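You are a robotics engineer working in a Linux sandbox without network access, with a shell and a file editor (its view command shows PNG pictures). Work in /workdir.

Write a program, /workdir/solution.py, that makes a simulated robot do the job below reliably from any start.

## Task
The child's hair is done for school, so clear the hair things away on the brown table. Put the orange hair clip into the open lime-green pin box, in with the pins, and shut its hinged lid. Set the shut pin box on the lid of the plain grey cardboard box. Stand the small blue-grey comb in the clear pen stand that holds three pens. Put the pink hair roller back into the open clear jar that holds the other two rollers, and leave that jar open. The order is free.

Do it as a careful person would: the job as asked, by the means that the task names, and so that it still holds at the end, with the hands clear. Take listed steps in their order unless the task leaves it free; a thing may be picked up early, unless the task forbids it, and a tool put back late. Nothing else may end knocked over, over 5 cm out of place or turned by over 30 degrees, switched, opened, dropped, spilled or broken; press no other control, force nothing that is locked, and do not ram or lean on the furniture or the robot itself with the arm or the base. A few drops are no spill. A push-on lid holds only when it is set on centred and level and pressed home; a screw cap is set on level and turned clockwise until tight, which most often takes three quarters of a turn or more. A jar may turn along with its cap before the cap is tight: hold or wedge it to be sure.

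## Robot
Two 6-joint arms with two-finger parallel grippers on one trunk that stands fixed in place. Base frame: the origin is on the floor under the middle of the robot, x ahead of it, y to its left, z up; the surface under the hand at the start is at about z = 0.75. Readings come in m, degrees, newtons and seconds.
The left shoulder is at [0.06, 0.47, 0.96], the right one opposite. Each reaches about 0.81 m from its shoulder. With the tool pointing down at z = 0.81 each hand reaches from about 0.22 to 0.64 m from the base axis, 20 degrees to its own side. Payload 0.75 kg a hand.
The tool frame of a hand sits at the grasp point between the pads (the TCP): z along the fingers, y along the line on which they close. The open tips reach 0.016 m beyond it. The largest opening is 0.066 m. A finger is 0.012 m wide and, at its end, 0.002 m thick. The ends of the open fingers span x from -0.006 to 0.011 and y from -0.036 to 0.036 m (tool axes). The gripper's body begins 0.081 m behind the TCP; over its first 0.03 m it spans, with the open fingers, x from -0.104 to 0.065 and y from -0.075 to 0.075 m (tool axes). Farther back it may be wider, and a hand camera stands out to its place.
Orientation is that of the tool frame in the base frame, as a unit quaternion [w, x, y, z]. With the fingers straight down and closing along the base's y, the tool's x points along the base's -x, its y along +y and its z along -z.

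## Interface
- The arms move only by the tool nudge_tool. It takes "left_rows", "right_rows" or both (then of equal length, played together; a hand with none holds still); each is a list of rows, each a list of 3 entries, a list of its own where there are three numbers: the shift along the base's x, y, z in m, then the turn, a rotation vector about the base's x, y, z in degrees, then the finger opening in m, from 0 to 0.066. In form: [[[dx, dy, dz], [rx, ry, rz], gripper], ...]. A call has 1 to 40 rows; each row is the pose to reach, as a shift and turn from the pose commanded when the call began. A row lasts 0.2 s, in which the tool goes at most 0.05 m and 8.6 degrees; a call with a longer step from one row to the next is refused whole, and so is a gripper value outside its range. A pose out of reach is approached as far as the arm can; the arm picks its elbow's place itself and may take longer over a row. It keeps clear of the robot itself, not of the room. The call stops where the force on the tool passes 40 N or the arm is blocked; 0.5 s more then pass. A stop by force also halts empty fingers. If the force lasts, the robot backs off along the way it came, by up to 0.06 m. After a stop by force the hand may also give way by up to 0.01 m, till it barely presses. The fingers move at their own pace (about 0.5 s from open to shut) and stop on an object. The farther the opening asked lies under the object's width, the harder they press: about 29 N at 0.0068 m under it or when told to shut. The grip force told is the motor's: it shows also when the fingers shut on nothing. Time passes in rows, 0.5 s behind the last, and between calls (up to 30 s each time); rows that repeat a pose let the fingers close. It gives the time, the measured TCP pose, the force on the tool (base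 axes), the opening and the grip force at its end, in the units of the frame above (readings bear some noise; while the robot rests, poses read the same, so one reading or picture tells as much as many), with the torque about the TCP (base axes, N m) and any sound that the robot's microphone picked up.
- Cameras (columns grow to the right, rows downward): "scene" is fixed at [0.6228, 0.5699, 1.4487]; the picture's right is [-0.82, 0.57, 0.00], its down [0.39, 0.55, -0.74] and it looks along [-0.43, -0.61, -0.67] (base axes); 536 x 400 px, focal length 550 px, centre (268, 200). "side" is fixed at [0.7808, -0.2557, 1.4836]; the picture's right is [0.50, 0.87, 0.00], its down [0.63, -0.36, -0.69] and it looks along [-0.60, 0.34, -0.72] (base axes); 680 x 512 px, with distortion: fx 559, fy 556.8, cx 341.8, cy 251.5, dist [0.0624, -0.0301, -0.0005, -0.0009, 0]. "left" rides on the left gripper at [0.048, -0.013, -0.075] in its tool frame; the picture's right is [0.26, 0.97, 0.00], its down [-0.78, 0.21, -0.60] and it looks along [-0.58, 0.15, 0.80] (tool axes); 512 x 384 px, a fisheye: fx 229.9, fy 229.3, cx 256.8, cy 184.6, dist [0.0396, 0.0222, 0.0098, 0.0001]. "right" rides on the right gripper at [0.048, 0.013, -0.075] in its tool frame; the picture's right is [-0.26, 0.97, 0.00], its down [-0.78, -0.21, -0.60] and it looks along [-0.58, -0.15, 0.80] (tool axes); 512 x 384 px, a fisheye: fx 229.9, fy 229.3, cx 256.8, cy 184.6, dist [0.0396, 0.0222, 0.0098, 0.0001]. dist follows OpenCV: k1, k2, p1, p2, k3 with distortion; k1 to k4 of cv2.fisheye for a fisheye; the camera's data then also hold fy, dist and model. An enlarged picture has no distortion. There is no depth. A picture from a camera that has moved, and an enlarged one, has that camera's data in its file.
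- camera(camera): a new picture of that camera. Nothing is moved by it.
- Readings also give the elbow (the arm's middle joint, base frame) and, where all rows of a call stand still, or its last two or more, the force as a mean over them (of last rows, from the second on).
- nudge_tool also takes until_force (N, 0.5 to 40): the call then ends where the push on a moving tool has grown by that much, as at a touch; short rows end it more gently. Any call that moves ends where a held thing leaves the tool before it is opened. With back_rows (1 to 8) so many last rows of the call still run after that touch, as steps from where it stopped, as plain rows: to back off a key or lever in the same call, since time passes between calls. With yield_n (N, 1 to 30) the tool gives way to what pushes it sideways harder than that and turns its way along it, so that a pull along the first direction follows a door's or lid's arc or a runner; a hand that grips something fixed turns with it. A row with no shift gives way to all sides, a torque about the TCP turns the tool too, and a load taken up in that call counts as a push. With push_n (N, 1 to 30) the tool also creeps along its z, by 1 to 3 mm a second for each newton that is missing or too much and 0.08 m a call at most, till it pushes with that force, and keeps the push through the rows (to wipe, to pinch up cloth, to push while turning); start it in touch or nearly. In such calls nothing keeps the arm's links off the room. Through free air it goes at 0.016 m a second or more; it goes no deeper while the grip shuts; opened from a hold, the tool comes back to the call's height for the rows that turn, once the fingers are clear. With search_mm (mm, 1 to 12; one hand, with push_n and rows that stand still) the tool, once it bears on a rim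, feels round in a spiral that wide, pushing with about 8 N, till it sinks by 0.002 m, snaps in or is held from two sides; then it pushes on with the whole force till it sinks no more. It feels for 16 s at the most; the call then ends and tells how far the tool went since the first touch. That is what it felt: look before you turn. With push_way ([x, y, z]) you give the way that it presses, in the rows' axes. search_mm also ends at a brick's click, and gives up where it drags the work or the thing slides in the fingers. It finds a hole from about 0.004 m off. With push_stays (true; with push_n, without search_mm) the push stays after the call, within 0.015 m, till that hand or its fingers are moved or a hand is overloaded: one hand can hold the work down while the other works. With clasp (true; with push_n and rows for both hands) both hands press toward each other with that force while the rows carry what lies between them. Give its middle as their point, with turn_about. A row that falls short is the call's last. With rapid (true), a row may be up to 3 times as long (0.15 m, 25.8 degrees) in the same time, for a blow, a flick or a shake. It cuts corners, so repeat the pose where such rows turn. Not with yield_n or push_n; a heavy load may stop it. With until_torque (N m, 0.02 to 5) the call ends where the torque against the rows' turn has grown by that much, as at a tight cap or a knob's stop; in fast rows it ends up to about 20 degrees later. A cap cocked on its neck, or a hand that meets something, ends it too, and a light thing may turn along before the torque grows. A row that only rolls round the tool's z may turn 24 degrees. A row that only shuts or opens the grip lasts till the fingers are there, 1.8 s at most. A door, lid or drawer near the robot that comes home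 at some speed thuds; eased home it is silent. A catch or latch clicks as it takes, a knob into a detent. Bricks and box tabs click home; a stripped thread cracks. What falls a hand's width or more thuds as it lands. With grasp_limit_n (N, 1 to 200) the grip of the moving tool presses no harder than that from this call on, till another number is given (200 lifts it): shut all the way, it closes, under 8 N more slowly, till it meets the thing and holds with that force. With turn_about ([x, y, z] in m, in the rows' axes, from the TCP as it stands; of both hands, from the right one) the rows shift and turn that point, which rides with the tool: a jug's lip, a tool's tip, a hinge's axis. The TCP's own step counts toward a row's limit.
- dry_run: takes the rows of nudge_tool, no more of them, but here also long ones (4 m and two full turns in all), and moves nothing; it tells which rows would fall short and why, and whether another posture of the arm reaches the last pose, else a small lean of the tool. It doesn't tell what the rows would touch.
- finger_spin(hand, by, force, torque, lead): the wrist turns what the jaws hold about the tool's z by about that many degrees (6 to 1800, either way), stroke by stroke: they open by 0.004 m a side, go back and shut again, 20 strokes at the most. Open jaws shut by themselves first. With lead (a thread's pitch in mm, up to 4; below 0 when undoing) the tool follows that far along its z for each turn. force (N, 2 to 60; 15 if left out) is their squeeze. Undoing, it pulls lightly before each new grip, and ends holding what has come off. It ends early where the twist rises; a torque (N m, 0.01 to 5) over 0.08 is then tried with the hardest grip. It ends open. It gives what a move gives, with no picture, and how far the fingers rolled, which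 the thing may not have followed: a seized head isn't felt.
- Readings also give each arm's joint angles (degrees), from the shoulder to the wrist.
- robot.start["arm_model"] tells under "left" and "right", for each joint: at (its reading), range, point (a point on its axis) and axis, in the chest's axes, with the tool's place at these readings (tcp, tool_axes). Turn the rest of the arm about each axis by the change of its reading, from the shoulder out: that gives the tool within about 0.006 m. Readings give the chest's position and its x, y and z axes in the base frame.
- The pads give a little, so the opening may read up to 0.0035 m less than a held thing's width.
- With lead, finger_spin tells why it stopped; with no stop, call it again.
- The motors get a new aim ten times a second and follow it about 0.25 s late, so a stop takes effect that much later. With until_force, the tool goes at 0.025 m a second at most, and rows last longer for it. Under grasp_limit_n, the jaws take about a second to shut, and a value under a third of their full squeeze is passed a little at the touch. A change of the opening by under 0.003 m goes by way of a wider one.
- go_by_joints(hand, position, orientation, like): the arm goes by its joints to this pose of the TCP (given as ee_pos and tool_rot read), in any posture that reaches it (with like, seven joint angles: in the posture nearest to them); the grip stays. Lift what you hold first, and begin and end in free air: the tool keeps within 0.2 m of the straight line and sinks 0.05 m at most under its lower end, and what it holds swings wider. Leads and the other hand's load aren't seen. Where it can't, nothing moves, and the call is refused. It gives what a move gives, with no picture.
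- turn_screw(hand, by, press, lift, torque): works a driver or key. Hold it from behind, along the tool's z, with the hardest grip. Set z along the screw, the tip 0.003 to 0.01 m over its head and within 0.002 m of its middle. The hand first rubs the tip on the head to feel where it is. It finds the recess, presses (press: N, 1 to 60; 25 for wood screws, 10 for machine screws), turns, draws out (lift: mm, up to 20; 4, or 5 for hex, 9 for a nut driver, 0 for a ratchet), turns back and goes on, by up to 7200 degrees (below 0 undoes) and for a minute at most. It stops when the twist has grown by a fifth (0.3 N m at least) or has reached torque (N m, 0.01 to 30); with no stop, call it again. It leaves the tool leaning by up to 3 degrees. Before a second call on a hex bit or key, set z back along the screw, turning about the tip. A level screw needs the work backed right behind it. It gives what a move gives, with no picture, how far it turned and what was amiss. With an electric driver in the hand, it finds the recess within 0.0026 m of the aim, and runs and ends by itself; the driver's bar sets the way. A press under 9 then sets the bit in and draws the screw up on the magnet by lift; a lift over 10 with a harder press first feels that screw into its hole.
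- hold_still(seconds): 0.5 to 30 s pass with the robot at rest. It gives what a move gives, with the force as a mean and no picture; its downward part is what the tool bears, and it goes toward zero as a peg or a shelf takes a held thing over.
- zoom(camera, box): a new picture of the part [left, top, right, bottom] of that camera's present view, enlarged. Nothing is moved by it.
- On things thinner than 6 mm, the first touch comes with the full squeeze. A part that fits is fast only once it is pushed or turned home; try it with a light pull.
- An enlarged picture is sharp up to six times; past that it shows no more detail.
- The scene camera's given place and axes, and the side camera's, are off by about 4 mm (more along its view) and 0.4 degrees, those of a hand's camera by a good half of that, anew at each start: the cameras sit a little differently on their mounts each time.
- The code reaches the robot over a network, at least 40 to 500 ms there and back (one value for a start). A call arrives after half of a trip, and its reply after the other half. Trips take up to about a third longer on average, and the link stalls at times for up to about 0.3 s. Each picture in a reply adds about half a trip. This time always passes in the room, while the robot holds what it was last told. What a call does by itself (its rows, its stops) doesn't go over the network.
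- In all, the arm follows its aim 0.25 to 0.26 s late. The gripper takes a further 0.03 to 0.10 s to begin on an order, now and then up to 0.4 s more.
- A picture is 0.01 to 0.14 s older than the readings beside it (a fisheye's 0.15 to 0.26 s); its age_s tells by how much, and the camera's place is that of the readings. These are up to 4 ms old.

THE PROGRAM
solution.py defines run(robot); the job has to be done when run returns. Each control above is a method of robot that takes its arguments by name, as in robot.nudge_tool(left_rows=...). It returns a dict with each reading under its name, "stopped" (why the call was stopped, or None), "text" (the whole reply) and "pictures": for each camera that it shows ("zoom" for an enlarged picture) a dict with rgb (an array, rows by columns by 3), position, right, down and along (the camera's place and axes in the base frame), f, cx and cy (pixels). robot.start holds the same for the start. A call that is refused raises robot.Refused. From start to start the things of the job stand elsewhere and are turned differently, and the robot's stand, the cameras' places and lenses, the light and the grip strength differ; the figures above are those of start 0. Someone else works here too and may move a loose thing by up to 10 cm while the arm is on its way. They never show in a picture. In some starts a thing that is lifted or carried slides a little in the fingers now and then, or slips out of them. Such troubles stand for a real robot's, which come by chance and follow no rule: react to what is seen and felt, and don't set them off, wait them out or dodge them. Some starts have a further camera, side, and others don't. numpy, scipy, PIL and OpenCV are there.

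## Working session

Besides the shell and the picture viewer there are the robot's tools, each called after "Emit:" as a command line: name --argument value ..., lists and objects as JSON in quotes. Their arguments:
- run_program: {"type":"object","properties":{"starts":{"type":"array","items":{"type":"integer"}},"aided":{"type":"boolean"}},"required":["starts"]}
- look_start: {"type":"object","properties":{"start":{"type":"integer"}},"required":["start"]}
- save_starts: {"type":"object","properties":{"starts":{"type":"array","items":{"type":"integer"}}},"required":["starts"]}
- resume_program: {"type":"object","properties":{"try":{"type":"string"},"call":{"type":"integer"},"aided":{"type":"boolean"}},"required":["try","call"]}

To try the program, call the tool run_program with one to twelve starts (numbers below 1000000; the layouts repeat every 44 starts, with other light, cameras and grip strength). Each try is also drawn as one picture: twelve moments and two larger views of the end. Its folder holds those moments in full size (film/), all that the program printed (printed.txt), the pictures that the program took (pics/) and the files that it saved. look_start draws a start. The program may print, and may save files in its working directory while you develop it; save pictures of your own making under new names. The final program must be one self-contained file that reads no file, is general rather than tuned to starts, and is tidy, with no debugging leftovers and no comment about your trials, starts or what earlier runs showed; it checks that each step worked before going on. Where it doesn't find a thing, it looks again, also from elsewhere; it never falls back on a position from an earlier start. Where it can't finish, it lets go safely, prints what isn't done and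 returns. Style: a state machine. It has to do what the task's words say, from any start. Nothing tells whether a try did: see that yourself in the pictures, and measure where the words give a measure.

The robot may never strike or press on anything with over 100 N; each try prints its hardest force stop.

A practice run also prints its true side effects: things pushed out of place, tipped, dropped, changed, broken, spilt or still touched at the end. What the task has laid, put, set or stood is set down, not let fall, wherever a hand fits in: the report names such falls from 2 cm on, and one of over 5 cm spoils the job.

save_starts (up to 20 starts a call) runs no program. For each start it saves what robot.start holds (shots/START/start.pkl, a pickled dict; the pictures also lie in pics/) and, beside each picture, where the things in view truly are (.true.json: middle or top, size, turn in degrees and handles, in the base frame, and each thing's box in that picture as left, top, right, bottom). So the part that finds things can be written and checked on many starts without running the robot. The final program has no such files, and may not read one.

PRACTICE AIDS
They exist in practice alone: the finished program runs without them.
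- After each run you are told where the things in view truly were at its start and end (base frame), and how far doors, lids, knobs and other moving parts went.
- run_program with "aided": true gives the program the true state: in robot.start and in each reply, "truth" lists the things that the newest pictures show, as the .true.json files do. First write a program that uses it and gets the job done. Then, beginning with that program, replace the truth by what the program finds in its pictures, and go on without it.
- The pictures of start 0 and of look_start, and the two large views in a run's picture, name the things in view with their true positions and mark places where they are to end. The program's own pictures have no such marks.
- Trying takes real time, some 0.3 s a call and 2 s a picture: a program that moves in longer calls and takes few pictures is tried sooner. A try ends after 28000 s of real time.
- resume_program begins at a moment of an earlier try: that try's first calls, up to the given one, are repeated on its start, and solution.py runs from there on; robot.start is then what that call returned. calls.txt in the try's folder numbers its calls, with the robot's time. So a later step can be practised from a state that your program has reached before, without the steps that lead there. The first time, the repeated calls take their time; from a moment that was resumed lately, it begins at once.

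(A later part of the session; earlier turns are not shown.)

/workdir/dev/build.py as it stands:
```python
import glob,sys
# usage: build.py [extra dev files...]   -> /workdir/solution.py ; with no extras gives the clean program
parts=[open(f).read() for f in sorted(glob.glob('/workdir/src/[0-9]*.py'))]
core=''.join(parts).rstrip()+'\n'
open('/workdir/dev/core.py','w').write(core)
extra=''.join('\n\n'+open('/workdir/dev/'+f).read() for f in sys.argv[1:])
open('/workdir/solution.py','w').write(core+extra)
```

View /workdir/runs/051_start138/film.png

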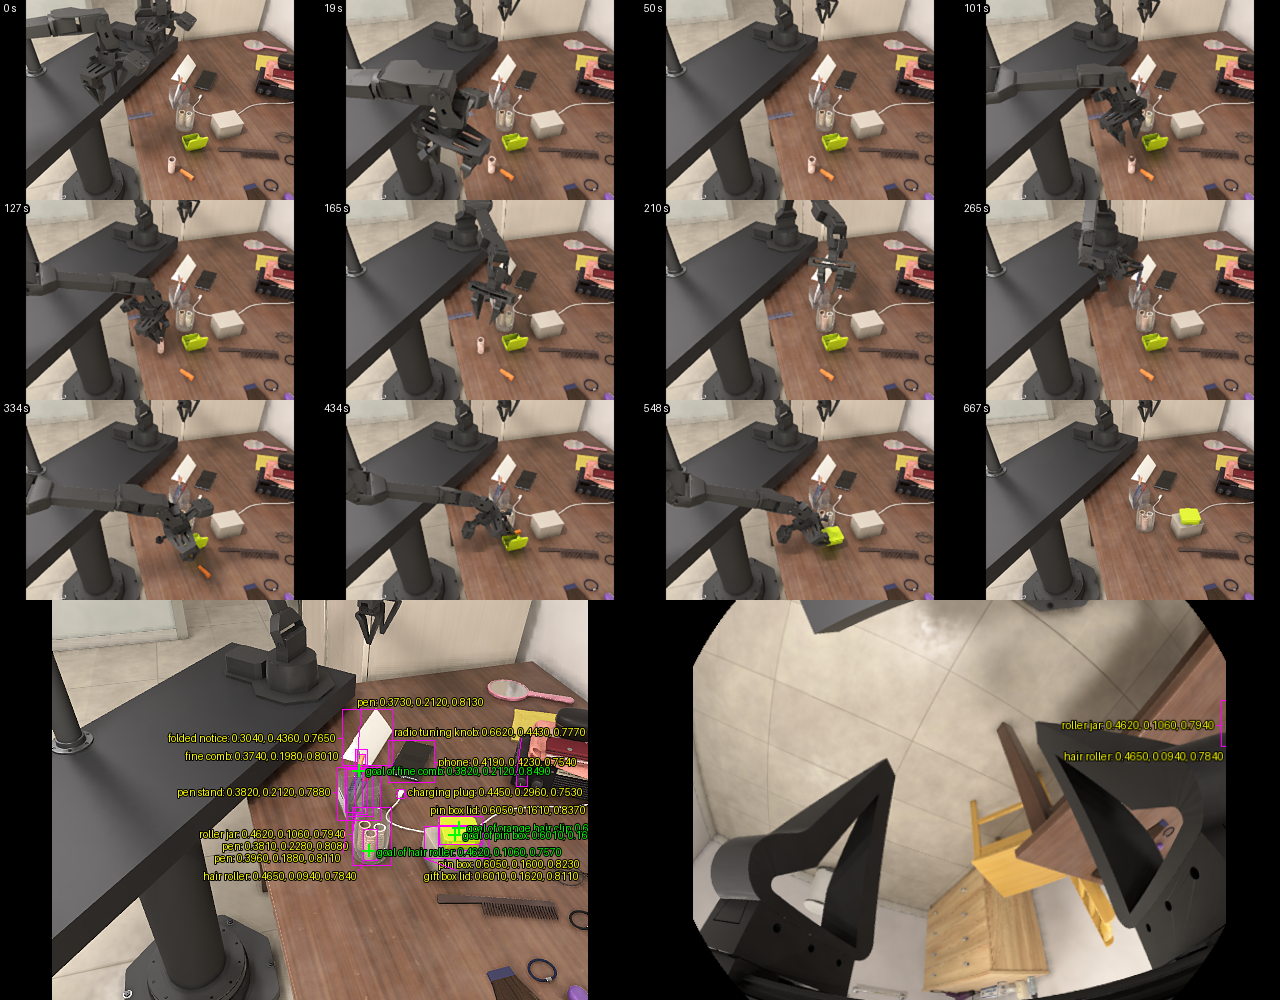

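```bash
cd /workdir/dev; python3 build.py x_trace.py rec.py; rm -rf /workdir/runs/0[0-3]*/pics /workdir/runs/0[0-3]*/film; du -sh /workdir/runs
```

```text
8.9G	/workdir/runs
```

Emit:
run_program --starts '[140,141,142,143,144,145,146,147]' --aided true

```text
start 140: the program ran to its end; ended at 384 s after 200 calls; force stops 0; side effects: none; picture: runs/052_start140/film.png
truly, at the start (base frame, m): orange hair clip middle [0.428, -0.14, 0.751], turned -93.0 degrees; pin box middle [0.359, -0.17, 0.76], turned -131.0 degrees; pin box lid middle [0.389, -0.196, 0.799], turned to 101.1 degrees (shut 0.0, open 115.0); gift box lid middle [0.54, -0.06, 0.811], turned -90.0 degrees; fine comb middle [0.251, 0.1, 0.751], turned -90.0 degrees; pen stand middle [0.42, 0.13, 0.788], turned -90.0 degrees; hair roller middle [0.282, -0.084, 0.78], turned -163.0 degrees; roller jar middle [0.4, 0.0, 0.794], turned -90.0 degrees; pen middle [0.413, 0.103, 0.811], turned -91.0 degrees; pen middle [0.413, 0.136, 0.812], turned -87.0 degrees; hair roller middle [0.392, 0.013, 0.784], turned -145.0 degrees; pen middle [0.43, 0.142, 0.808], turned -89.0 degrees; hair roller middle [0.415, 0.0, 0.784], turned -145.0 degrees; hair pin middle [0.369, -0.179, 0.755], turned -126.0 degrees; hair pin middle [0.359, -0.17, 0.755], turned -131.0 degrees; hair pin middle [0.348, -0.161, 0.755], turned -136.0 degrees
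truly, at the end (base frame, m): orange hair clip middle [0.545, -0.061, 0.82], turned 45.0 degrees; pin box middle [0.543, -0.058, 0.823], turned 0.0 degrees; pin box lid middle [0.543, -0.059, 0.837], turned to -0.0 degrees (shut 0.0, open 115.0); gift box lid middle [0.54, -0.06, 0.811], turned -90.0 degrees; fine comb middle [0.405, 0.124, 0.801], turned -90.0 degrees; pen stand middle [0.42, 0.13, 0.788], turned -90.0 degrees; hair roller middle [0.394, -0.013, 0.784], turned -178.0 degrees; roller jar middle [0.4, -0.001, 0.794], turned -89.0 degrees; hair piece middle [0.51, -0.425, 0.753], its own corners [[0.491, -0.285, 0.753], [0.471, -0.525, 0.753], [0.543, -0.565, 0.753], [0.529, -0.285, 0.753]], 100% lying open; folded notice middle [0.524, 0.343, 0.765], its own corners [[0.44, 0.308, 0.75], [0.46, 0.292, 0.807], [0.561, 0.416, 0.807], [0.541, 0.433, 0.75]], 53% lying open; hairbrush middle [0.598, -0.458, 0.77], turned -90.0 degrees; pen middle [0.414, 0.136, 0.813], turned -86.0 degrees; pen middle [0.43, 0.142, 0.808], turned -89.0 degrees; hair band crimp middle [0.575, -0.319, 0.753], turned -90.0 degrees; hair band middle [0.575, -0.303, 0.752]; pen middle [0.414, 0.103, 0.812], turned -92.0 degrees
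truly, parts that move: pin box lid turns from 0 (shut) to 115 (open) degrees: 101.1 at the start, 0 to 101.1 on the way, -0 at the end; orange hair clip jaw turns from 0 (shut) to 26 (open) degrees: -0 at the start, -0 to -0 on the way, -0 at the end

start 141: the program ran to its end; ended at 399 s after 201 calls; force stops 0; side effects: none; picture: runs/052_start141/film.png
truly, at the start (base frame, m): orange hair clip middle [0.273, -0.139, 0.751], turned -35.0 degrees; pin box middle [0.436, 0.007, 0.76], turned 51.0 degrees; pin box lid middle [0.405, 0.032, 0.799], turned to 101.1 degrees (shut 0.0, open 115.0); gift box lid middle [0.59, 0.09, 0.811], turned -90.0 degrees; fine comb middle [0.301, 0.25, 0.751], turned -90.0 degrees; pen stand middle [0.47, 0.28, 0.788], turned -90.0 degrees; hair roller middle [0.35, -0.018, 0.78], turned -166.0 degrees; roller jar middle [0.45, 0.15, 0.794], turned -90.0 degrees; orange hair clip jaw middle [0.275, -0.141, 0.758], turned to -0.0 degrees (shut 0.0, open 26.0); hair pin middle [0.426, 0.016, 0.755], turned 56.0 degrees; hair pin middle [0.437, 0.007, 0.755], turned 51.0 degrees; hair pin middle [0.447, -0.002, 0.755], turned 46.0 degrees; pen middle [0.463, 0.253, 0.811], turned -91.0 degrees; pen middle [0.463, 0.286, 0.812], turned -87.0 degrees; pen middle [0.48, 0.292, 0.808], turned -89.0 degrees; hair roller middle [0.443, 0.163, 0.784], turned -145.0 degrees
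truly, at the end (base frame, m): orange hair clip middle [0.592, 0.086, 0.82], turned -14.0 degrees; pin box middle [0.592, 0.087, 0.823], turned 121.0 degrees; pin box lid middle [0.592, 0.087, 0.837], turned to -0.0 degrees (shut 0.0, open 115.0); gift box lid middle [0.59, 0.089, 0.811], turned -90.0 degrees; fine comb middle [0.454, 0.278, 0.801], turned -89.0 degrees; pen stand middle [0.469, 0.28, 0.788], turned -90.0 degrees; hair roller middle [0.441, 0.138, 0.784], turned -151.0 degrees; roller jar middle [0.45, 0.15, 0.794], turned -90.0 degrees; pen middle [0.463, 0.285, 0.813], turned -82.0 degrees; pen middle [0.48, 0.292, 0.808], turned -90.0 degrees; pen middle [0.462, 0.253, 0.811], turned -91.0 degrees; folded notice middle [0.574, 0.493, 0.765], its own corners [[0.49, 0.458, 0.75], [0.51, 0.442, 0.807], [0.611, 0.566, 0.807], [0.591, 0.583, 0.75]], 53% lying open; hair roller middle [0.442, 0.163, 0.784], turned -145.0 degrees; hair piece middle [0.56, -0.275, 0.753], its own corners [[0.541, -0.135, 0.753], [0.521, -0.375, 0.753], [0.593, -0.415, 0.753], [0.579, -0.135, 0.753]], 100% lying open; charging plug middle [0.574, 0.295, 0.753], turned 141.0 degrees; hair roller middle [0.465, 0.15, 0.784], turned -145.0 degrees
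truly, parts that move: pin box lid turns from 0 (shut) to 115 (open) degrees: 101.1 at the start, -0 to 101.1 on the way, -0 at the end; orange hair clip jaw turns from 0 (shut) to 26 (open) degrees: -0 at the start, -0 to -0 on the way, -0 at the end; section clip jaw turns from 0 (shut) to 26 (open) degrees: -0 at the start, -0 to -0 on the way, -0 at the end

start 142: the program ran to its end; ended at 451 s after 237 calls; force stops 0; side effects: none; picture: runs/052_start142/film.png
truly, at the start (base frame, m): orange hair clip middle [0.285, -0.158, 0.751], turned -63.0 degrees; pin box middle [0.434, 0.065, 0.76], turned 85.0 degrees; pin box lid middle [0.394, 0.068, 0.799], turned to 101.1 degrees (shut 0.0, open 115.0); gift box lid middle [0.59, 0.09, 0.811], turned -90.0 degrees; fine comb middle [0.301, 0.25, 0.751], turned -90.0 degrees; pen stand middle [0.47, 0.28, 0.788], turned -90.0 degrees; hair roller middle [0.337, -0.01, 0.78], turned -42.0 degrees; roller jar middle [0.45, 0.15, 0.794], turned -90.0 degrees; orange hair clip jaw middle [0.286, -0.16, 0.758], turned to -0.0 degrees (shut 0.0, open 26.0); hair pin middle [0.42, 0.066, 0.755], turned 90.0 degrees; hair pin middle [0.434, 0.065, 0.755], turned 85.0 degrees; hair pin middle [0.448, 0.063, 0.755], turned 80.0 degrees; pen middle [0.463, 0.253, 0.811], turned -91.0 degrees; pen middle [0.463, 0.286, 0.812], turned -87.0 degrees; hair roller middle [0.465, 0.15, 0.784], turned -145.0 degrees; hair roller middle [0.442, 0.164, 0.784], turned -145.0 degrees
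truly, at the end (base frame, m): orange hair clip middle [0.598, 0.09, 0.823], turned -82.0 degrees; pin box middle [0.593, 0.087, 0.823], turned 106.0 degrees; pin box lid middle [0.593, 0.087, 0.837], turned to -0.0 degrees (shut 0.0, open 115.0); gift box lid middle [0.59, 0.09, 0.811], turned -90.0 degrees; fine comb middle [0.454, 0.269, 0.801], turned 89.0 degrees; pen stand middle [0.47, 0.28, 0.788], turned -90.0 degrees; hair roller middle [0.44, 0.137, 0.784], turned -41.0 degrees; roller jar middle [0.45, 0.149, 0.794], turned -89.0 degrees; pen middle [0.464, 0.286, 0.813], turned -85.0 degrees; pen middle [0.48, 0.292, 0.808], turned -89.0 degrees; pen middle [0.464, 0.253, 0.812], turned -91.0 degrees; folded notice middle [0.573, 0.494, 0.765], its own corners [[0.49, 0.458, 0.75], [0.51, 0.442, 0.807], [0.611, 0.566, 0.807], [0.591, 0.583, 0.75]], 53% lying open; hair roller middle [0.442, 0.163, 0.784], turned -144.0 degrees; hair piece middle [0.56, -0.275, 0.753], its own corners [[0.541, -0.135, 0.753], [0.521, -0.375, 0.753], [0.593, -0.415, 0.753], [0.579, -0.135, 0.753]], 100% lying open; charging plug middle [0.574, 0.295, 0.753], turned 141.0 degrees; hair roller middle [0.465, 0.149, 0.784], turned -144.0 degrees
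truly, parts that move: pin box lid turns from 0 (shut) to 115 (open) degrees: 101.1 at the start, 0 to 101.1 on the way, -0 at the end; orange hair clip jaw turns from 0 (shut) to 26 (open) degrees: -0 at the start, -0 to -0 on the way, -0 at the end; section clip jaw turns from 0 (shut) to 26 (open) degrees: -0 at the start, -0 to -0 on the way, -0 at the end

start 143: the program ran to its end; ended at 534 s after 270 calls; force stops 0; side effects: none; picture: runs/052_start143/film.png
truly, at the start (base frame, m): orange hair clip middle [0.503, -0.156, 0.751], turned -166.0 degrees; pin box middle [0.544, -0.055, 0.76], turned -164.0 degrees; pin box lid middle [0.555, -0.093, 0.799], turned to 101.1 degrees (shut 0.0, open 115.0); gift box lid middle [0.601, 0.092, 0.811], turned -45.0 degrees; fine comb middle [0.284, 0.001, 0.751], turned -45.0 degrees; pen stand middle [0.382, 0.141, 0.788], turned -45.0 degrees; hair roller middle [0.446, -0.103, 0.78], turned -178.0 degrees; roller jar middle [0.46, 0.035, 0.794], turned -45.0 degrees; pen middle [0.373, 0.141, 0.812], turned -42.0 degrees; pen middle [0.381, 0.157, 0.808], turned -44.0 degrees; pen middle [0.396, 0.118, 0.811], turned -46.0 degrees; orange hair clip jaw middle [0.501, -0.156, 0.758], turned to -0.0 degrees (shut 0.0, open 26.0); hair roller middle [0.445, 0.04, 0.784], turned -100.0 degrees; hair roller middle [0.471, 0.046, 0.784], turned -100.0 degrees; hair pin middle [0.548, -0.068, 0.755], turned -159.0 degrees; charging plug middle [0.445, 0.225, 0.753], turned -174.0 degrees
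truly, at the end (base frame, m): orange hair clip middle [0.603, 0.096, 0.82], turned 122.0 degrees; pin box middle [0.603, 0.091, 0.823], turned 150.0 degrees; pin box lid middle [0.603, 0.092, 0.837], turned to -0.0 degrees (shut 0.0, open 115.0); gift box lid middle [0.601, 0.092, 0.811], turned -45.0 degrees; fine comb middle [0.375, 0.126, 0.801], turned -45.0 degrees; pen stand middle [0.381, 0.141, 0.788], turned -45.0 degrees; hair roller middle [0.464, 0.023, 0.784], turned -176.0 degrees; roller jar middle [0.46, 0.035, 0.794], turned -45.0 degrees; folded notice middle [0.304, 0.366, 0.765], its own corners [[0.27, 0.282, 0.75], [0.295, 0.284, 0.807], [0.279, 0.443, 0.807], [0.253, 0.441, 0.75]], 53% lying open; phone middle [0.419, 0.352, 0.754], turned -174.0 degrees; pen middle [0.38, 0.156, 0.808], turned -45.0 degrees; charging plug middle [0.445, 0.225, 0.753], turned -174.0 degrees; pen middle [0.373, 0.141, 0.813], turned -41.0 degrees; pen middle [0.395, 0.117, 0.811], turned -47.0 degrees; right wardrobe door middle [-0.001, 0.811, 1.019], turned to 0.0 degrees (shut 0.0, open 88.0)
truly, parts that move: pin box lid turns from 0 (shut) to 115 (open) degrees: 101.1 at the start, -0 to 101.1 on the way, -0 at the end; orange hair clip jaw turns from 0 (shut) to 26 (open) degrees: -0 at the start, -0 to -0 on the way, -0 at the end; right wardrobe door turns from 0 (shut) to 88 (open) degrees: 0 at the start, 0 to 0 on the way, 0 at the end; card wallet flap turns from 0 (shut) to 170 (open) degrees: -0 at the start, -0 to -0 on the way, -0 at the end

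start 144: the program ran to its end; ended at 420 s after 209 calls; force stops 0; side effects: none; picture: runs/052_start144/film.png
truly, at the start (base frame, m): orange hair clip middle [0.375, -0.285, 0.751], turned -152.0 degrees; pin box middle [0.432, -0.003, 0.76], turned 86.0 degrees; pin box lid middle [0.392, 0.0, 0.799], turned to 101.1 degrees (shut 0.0, open 115.0); gift box lid middle [0.54, 0.04, 0.811], turned -90.0 degrees; fine comb middle [0.251, 0.2, 0.751], turned -90.0 degrees; pen stand middle [0.42, 0.23, 0.788], turned -90.0 degrees; hair roller middle [0.292, 0.074, 0.78], turned -41.0 degrees; roller jar middle [0.4, 0.1, 0.794], turned -90.0 degrees; pen middle [0.413, 0.203, 0.811], turned -91.0 degrees; pen middle [0.413, 0.236, 0.812], turned -87.0 degrees; hair roller middle [0.392, 0.114, 0.784], turned -145.0 degrees; pen middle [0.43, 0.242, 0.808], turned -89.0 degrees; hair roller middle [0.415, 0.1, 0.784], turned -145.0 degrees; hair pin middle [0.418, -0.002, 0.755], turned 91.0 degrees; hair pin middle [0.432, -0.003, 0.755], turned 86.0 degrees; hair pin middle [0.446, -0.004, 0.755], turned 81.0 degrees
truly, at the end (base frame, m): orange hair clip middle [0.543, 0.04, 0.82], turned 117.0 degrees; pin box middle [0.543, 0.041, 0.823], turned 75.0 degrees; pin box lid middle [0.543, 0.04, 0.837], turned to -0.0 degrees (shut 0.0, open 115.0); gift box lid middle [0.54, 0.04, 0.811], turned -90.0 degrees; fine comb middle [0.404, 0.224, 0.801], turned 91.0 degrees; pen stand middle [0.42, 0.23, 0.788], turned -90.0 degrees; hair roller middle [0.395, 0.085, 0.784], turned -26.0 degrees; roller jar middle [0.4, 0.099, 0.794], turned -91.0 degrees; pen middle [0.414, 0.236, 0.813], turned -85.0 degrees; pen middle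 [0.43, 0.242, 0.808], turned -89.0 degrees; folded notice middle [0.523, 0.444, 0.765], its own corners [[0.44, 0.408, 0.75], [0.46, 0.392, 0.807], [0.561, 0.516, 0.807], [0.541, 0.533, 0.75]], 53% lying open; pen middle [0.413, 0.203, 0.811], turned -90.0 degrees; hair piece middle [0.51, -0.325, 0.753], its own corners [[0.491, -0.185, 0.753], [0.471, -0.425, 0.753], [0.543, -0.465, 0.753], [0.529, -0.185, 0.753]], 100% lying open; hairbrush middle [0.598, -0.358, 0.77], turned -90.0 degrees; charging plug middle [0.524, 0.245, 0.753], turned 141.0 degrees; phone middle [0.596, 0.353, 0.754], turned 141.0 degrees
truly, parts that move: pin box lid turns from 0 (shut) to 115 (open) degrees: 101.1 at the start, -0 to 101.1 on the way, -0 at the end; orange hair clip jaw turns from 0 (shut) to 26 (open) degrees: -0 at the start, -0 to -0 on the way, -0 at the end; section clip jaw turns from 0 (shut) to 26 (open) degrees: -0 at the start, -0 to -0 on the way, -0 at the end

start 145: the program ran to its end; ended at 476 s after 231 calls; force stops 0; side effects: none; picture: runs/052_start145/film.png
truly, at the start (base frame, m): orange hair clip middle [0.472, -0.111, 0.751], turned -41.0 degrees; pin box middle [0.577, -0.02, 0.76], turned -11.0 degrees; pin box lid middle [0.585, 0.019, 0.799], turned to 101.1 degrees (shut 0.0, open 115.0); gift box lid middle [0.601, 0.163, 0.811], turned -45.0 degrees; fine comb middle [0.284, 0.071, 0.751], turned -45.0 degrees; pen stand middle [0.382, 0.212, 0.788], turned -45.0 degrees; hair roller middle [0.399, -0.086, 0.78], turned -3.0 degrees; roller jar middle [0.46, 0.106, 0.794], turned -45.0 degrees; pen middle [0.373, 0.211, 0.812], turned -42.0 degrees; pen middle [0.396, 0.188, 0.811], turned -46.0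 degrees; orange hair clip jaw middle [0.474, -0.113, 0.758], turned to -0.0 degrees (shut 0.0, open 26.0); pen middle [0.381, 0.228, 0.808], turned -44.0 degrees; hair roller middle [0.445, 0.11, 0.784], turned -100.0 degrees; hair roller middle [0.471, 0.117, 0.784], turned -100.0 degrees; hair pin middle [0.574, -0.035, 0.755], turned -16.0 degrees; hair pin middle [0.577, -0.021, 0.755], turned -11.0 degrees
truly, at the end (base frame, m): orange hair clip middle [0.603, 0.162, 0.82], turned -33.0 degrees; pin box middle [0.602, 0.162, 0.823], turned 13.0 degrees; pin box lid middle [0.602, 0.162, 0.837], turned to -0.0 degrees (shut 0.0, open 115.0); gift box lid middle [0.601, 0.163, 0.811], turned -45.0 degrees; fine comb middle [0.374, 0.198, 0.801], turned -44.0 degrees; pen stand middle [0.382, 0.212, 0.788], turned -45.0 degrees; hair roller middle [0.465, 0.094, 0.784], turned -6.0 degrees; roller jar middle [0.461, 0.106, 0.794], turned -45.0 degrees; folded notice middle [0.304, 0.436, 0.765], its own corners [[0.27, 0.352, 0.75], [0.295, 0.355, 0.807], [0.279, 0.514, 0.807], [0.253, 0.511, 0.75]], 53% lying open; phone middle [0.419, 0.423, 0.754], turned -174.0 degrees; pen middle [0.381, 0.228, 0.808], turned -44.0 degrees; pen middle [0.373, 0.212, 0.813], turned -40.0 degrees; charging plug middle [0.445, 0.296, 0.753], turned -174.0 degrees; pen middle [0.396, 0.188, 0.811], turned -46.0 degrees
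truly, parts that move: pin box lid turns from 0 (shut) to 115 (open) degrees: 101.1 at the start, 0 to 101.8 on the way, -0 at the end; orange hair clip jaw turns from 0 (shut) to 26 (open) degrees: -0 at the start, -0 to -0 on the way, -0 at the end

start 146: the program ran to its end; ended at 378 s after 194 calls; force stops 0; side effects: none; picture: runs/052_start146/film.png
truly, at the start (base frame, m): orange hair clip middle [0.377, -0.177, 0.751], turned -176.0 degrees; pin box middle [0.378, -0.046, 0.76], turned 43.0 degrees; pin box lid middle [0.351, -0.017, 0.799], turned to 101.1 degrees (shut 0.0, open 115.0); gift box lid middle [0.54, 0.04, 0.811], turned -90.0 degrees; fine comb middle [0.251, 0.2, 0.751], turned -90.0 degrees; pen stand middle [0.42, 0.23, 0.788], turned -90.0 degrees; hair roller middle [0.249, 0.016, 0.78], turned -180.0 degrees; roller jar middle [0.4, 0.1, 0.794], turned -90.0 degrees; pen middle [0.413, 0.203, 0.811], turned -91.0 degrees; hair roller middle [0.392, 0.114, 0.784], turned -145.0 degrees; pen middle [0.413, 0.236, 0.812], turned -87.0 degrees; hair roller middle [0.415, 0.1, 0.784], turned -145.0 degrees; pen middle [0.43, 0.242, 0.808], turned -89.0 degrees; hair pin middle [0.388, -0.057, 0.755], turned 38.0 degrees; orange hair clip jaw middle [0.374, -0.177, 0.758], turned to -0.0 degrees (shut 0.0, open 26.0); hair pin middle [0.378, -0.046, 0.755], turned 43.0 degrees
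truly, at the end (base frame, m): orange hair clip middle [0.537, 0.045, 0.82], turned 150.0 degrees; pin box middle [0.538, 0.045, 0.823], turned 14.0 degrees; pin box lid middle [0.538, 0.045, 0.837], turned to 0.0 degrees (shut 0.0, open 115.0); gift box lid middle [0.54, 0.04, 0.811], turned -90.0 degrees; fine comb middle [0.405, 0.225, 0.801], turned -89.0 degrees; pen stand middle [0.42, 0.23, 0.788], turned -90.0 degrees; hair roller middle [0.396, 0.087, 0.784], turned -179.0 degrees; roller jar middle [0.4, 0.1, 0.794], turned -89.0 degrees; pen middle [0.414, 0.236, 0.813], turned -85.0 degrees; pen middle [0.43, 0.242, 0.808], turned -89.0 degrees; folded notice middle [0.523, 0.444, 0.765], its own corners [[0.44, 0.408, 0.75], [0.46, 0.392, 0.807], [0.561, 0.516, 0.807], [0.541, 0.533, 0.75]], 53% lying open; pen middle [0.413, 0.203, 0.812], turned -91.0 degrees; hair piece middle [0.51, -0.325, 0.753], its own corners [[0.491, -0.185, 0.753], [0.471, -0.425, 0.753], [0.543, -0.465, 0.753], [0.529, -0.185, 0.753]], 100% lying open; hairbrush middle [0.598, -0.358, 0.77], turned -90.0 degrees; charging plug middle [0.524, 0.245, 0.753], turned 141.0 degrees; phone middle [0.596, 0.353, 0.754], turned 141.0 degrees
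truly, parts that move: pin box lid turns from 0 (shut) to 115 (open) degrees: 101.1 at the start, 0 to 101.1 on the way, 0 at the end; orange hair clip jaw turns from 0 (shut) to 26 (open) degrees: -0 at the start, -0 to -0 on the way, -0 at the end; section clip jaw turns from 0 (shut) to 26 (open) degrees: -0 at the start, -0 to -0 on the way, -0 at the end

start 147: the program ran to its end; ended at 363 s after 193 calls; force stops 0; side effects: none; picture: runs/052_start147/film.png
truly, at the start (base frame, m): orange hair clip middle [0.451, -0.162, 0.751], turned -97.0 degrees; pin box middle [0.415, -0.081, 0.76], turned 25.0 degrees; pin box lid middle [0.399, -0.045, 0.799], turned to 101.1 degrees (shut 0.0, open 115.0); gift box lid middle [0.54, 0.04, 0.811], turned -90.0 degrees; fine comb middle [0.251, 0.2, 0.751], turned -90.0 degrees; pen stand middle [0.42, 0.23, 0.788], turned -90.0 degrees; hair roller middle [0.312, -0.008, 0.78], turned -148.0 degrees; roller jar middle [0.4, 0.1, 0.794], turned -90.0 degrees; pen middle [0.413, 0.203, 0.811], turned -91.0 degrees; pen middle [0.413, 0.236, 0.812], turned -87.0 degrees; hair roller middle [0.392, 0.114, 0.784], turned -145.0 degrees; pen middle [0.43, 0.242, 0.808], turned -89.0 degrees; hair roller middle [0.415, 0.1, 0.784], turned -145.0 degrees; hair pin middle [0.421, -0.095, 0.755], turned 20.0 degrees; hair pin middle [0.415, -0.082, 0.755], turned 25.0 degrees; orange hair clip jaw middle [0.451, -0.165, 0.758], turned to -0.0 degrees (shut 0.0, open 26.0)
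truly, at the end (base frame, m): orange hair clip middle [0.539, 0.039, 0.82], turned -30.0 degrees; pin box middle [0.539, 0.043, 0.823], turned 15.0 degrees; pin box lid middle [0.539, 0.042, 0.837], turned to -0.0 degrees (shut 0.0, open 115.0); gift box lid middle [0.54, 0.04, 0.811], turned -90.0 degrees; fine comb middle [0.405, 0.225, 0.801], turned -88.0 degrees; pen stand middle [0.42, 0.23, 0.788], turned -90.0 degrees; hair roller middle [0.394, 0.088, 0.784], turned -163.0 degrees; roller jar middle [0.4, 0.1, 0.794], turned -90.0 degrees; pen middle [0.414, 0.233, 0.811], turned -79.0 degrees; pen middle [0.43, 0.242, 0.808], turned -89.0 degrees; folded notice middle [0.523, 0.444, 0.765], its own corners [[0.44, 0.408, 0.75], [0.46, 0.392, 0.807], [0.561, 0.516, 0.807], [0.541, 0.533, 0.75]], 53% lying open; pen middle [0.413, 0.203, 0.811], turned -91.0 degrees; hair piece middle [0.51, -0.325, 0.753], its own corners [[0.491, -0.185, 0.753], [0.471, -0.425, 0.753], [0.543, -0.465, 0.753], [0.529, -0.185, 0.753]], 100% lying open; hairbrush middle [0.598, -0.358, 0.77], turned -90.0 degrees; charging plug middle [0.524, 0.245, 0.753], turned 141.0 degrees; phone middle [0.596, 0.353, 0.754], turned 141.0 degrees
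truly, parts that move: pin box lid turns from 0 (shut) to 115 (open) degrees: 101.1 at the start, 0 to 105.2 on the way, -0 at the end; orange hair clip jaw turns from 0 (shut) to 26 (open) degrees: -0 at the start, -0 to -0 on the way, -0 at the end; section clip jaw turns from 0 (shut) to 26 (open) degrees: -0 at the start, -0 to -0 on the way, -0 at the end
```

```bash
cd /workdir/dev; python3 rep.py 52
```

```text
##### 052_start140
  roller>jar l5.4 | comb>stand l3.3 | clip>pin r3.1 | pin box>lid r0.4 | pin box>grey r5.1
      lowered #190 err [ 2.9 1.3 -0.5] 1.1°
      real 328 s, cpu 46 s, calls 201 looks 69
##### 052_start141
  roller>jar l5.6 | comb>stand l3.5
      hold #82 SLID 28.0 q 0.26 0.47 0.43 [-2.6 0.1 5.6] 3.2°
  clip>pin r3.2
      follow clip #107 [ 0.5 -0. ] 0.8° q0.23
  pin box>lid l0.4 | pin box>grey l8.2
      real 341 s, cpu 49 s, calls 202 looks 69 76F 78
##### 052_start142
  roller>jar l5.6
      SLID jam #52-56 rose 8.7 short -0.5
  comb>stand l3.3 | clip>pin r4.2 | pin box>lid l0.4
      follow pin box #158 [ 6.8 -1.4] 1.1° q0.53 lid 0.3
  pin box> r8.7
      lowered #185 err [ 2.7 2.6 -0.6] 0.8°
  pin box>grey l4.6
      lowered #227 err [ 3.3 -1.5 -0.8] 1.2°
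      real 361 s, cpu 47 s, calls 238 looks 
##### 052_start143
  roller> r8.4 | roller>jar l5.2 | comb>stand l2.8
      hold #119 SLID 27.8 q 0.40 0.54 0.37 [-0.2 0.1 3.4] 2.4°
  clip>pin r4.7 | pin box>lid r0.5 | pin box> r11.5
      lowered #218 err [ 2.9 2. -1.2] 0.6°
  pin box>grey l5.5
      lowered #259 err [ 3.1 -0.7 0.3] 0.9°
      real 427 s, cpu 62 s, calls 271 looks 114F 242 266
##### 052_start144
  roller>jar l5.3 | comb>stand l3.3
      >> #67-68 fine comb [66. 75. 0.] yaw -90.0 -84.0 tilt 90
      follow comb #69 [65.5 76. ] 5.1° q0.44
  comb>stand l3.3 | clip>pin r3.4
      hold #129 SLID 11.4 q 0.31 0.49 0.47 [ 1.6 0.3 -5.6] 6.2°
  pin box>lid r0.5 | pin box>grey r4.8
      lowered #198 err [2.6 2.9 0.7] 1.6°
      real 355 s, cpu 50 s, calls 210 looks 69F 161 171 180F 185
##### 052_start145
  roller>jar l6.1 | comb>stand l2.9 | pin box> r8.9 | clip>pin r2.9 | pin box>lid l0.6 | pin box>grey l4.7
      real 394 s, cpu 60 s, calls 232 looks 12F 76 171 211
##### 052_start146
  roller>jar l5.5 | comb>stand l3.3 | clip>pin r2.5 | pin box>lid r0.5 | pin box>grey r6.7
      lowered #184 err [ 0.7 3.1 -0.2] 0.8°
      real 323 s, cpu 49 s, calls 195 looks 69F 78F 80F
##### 052_start147
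  roller>jar l5.6 | comb>stand l3.5 | clip>pin r2.8
      hold #118 SLID 11.4 q 0.45 0.58 0.62 [ 1.4 0.6 -4.9] 11.6°
  pin box>lid r0.9
      >> #143-144 orange hair clip [ 2. -6. 0.] yaw -21.0 -20.0 tilt 0
      >> #143-144 pin box [ 3. -6. 0.] yaw 24.0 25.0 tilt 0
      follow pin box #153 [ 2. -5.1] 0.5° q0.51 lid 2.1
  pin box>grey r5.3
      real 316 s, cpu 46 s, calls 194 looks 69 76 78
```

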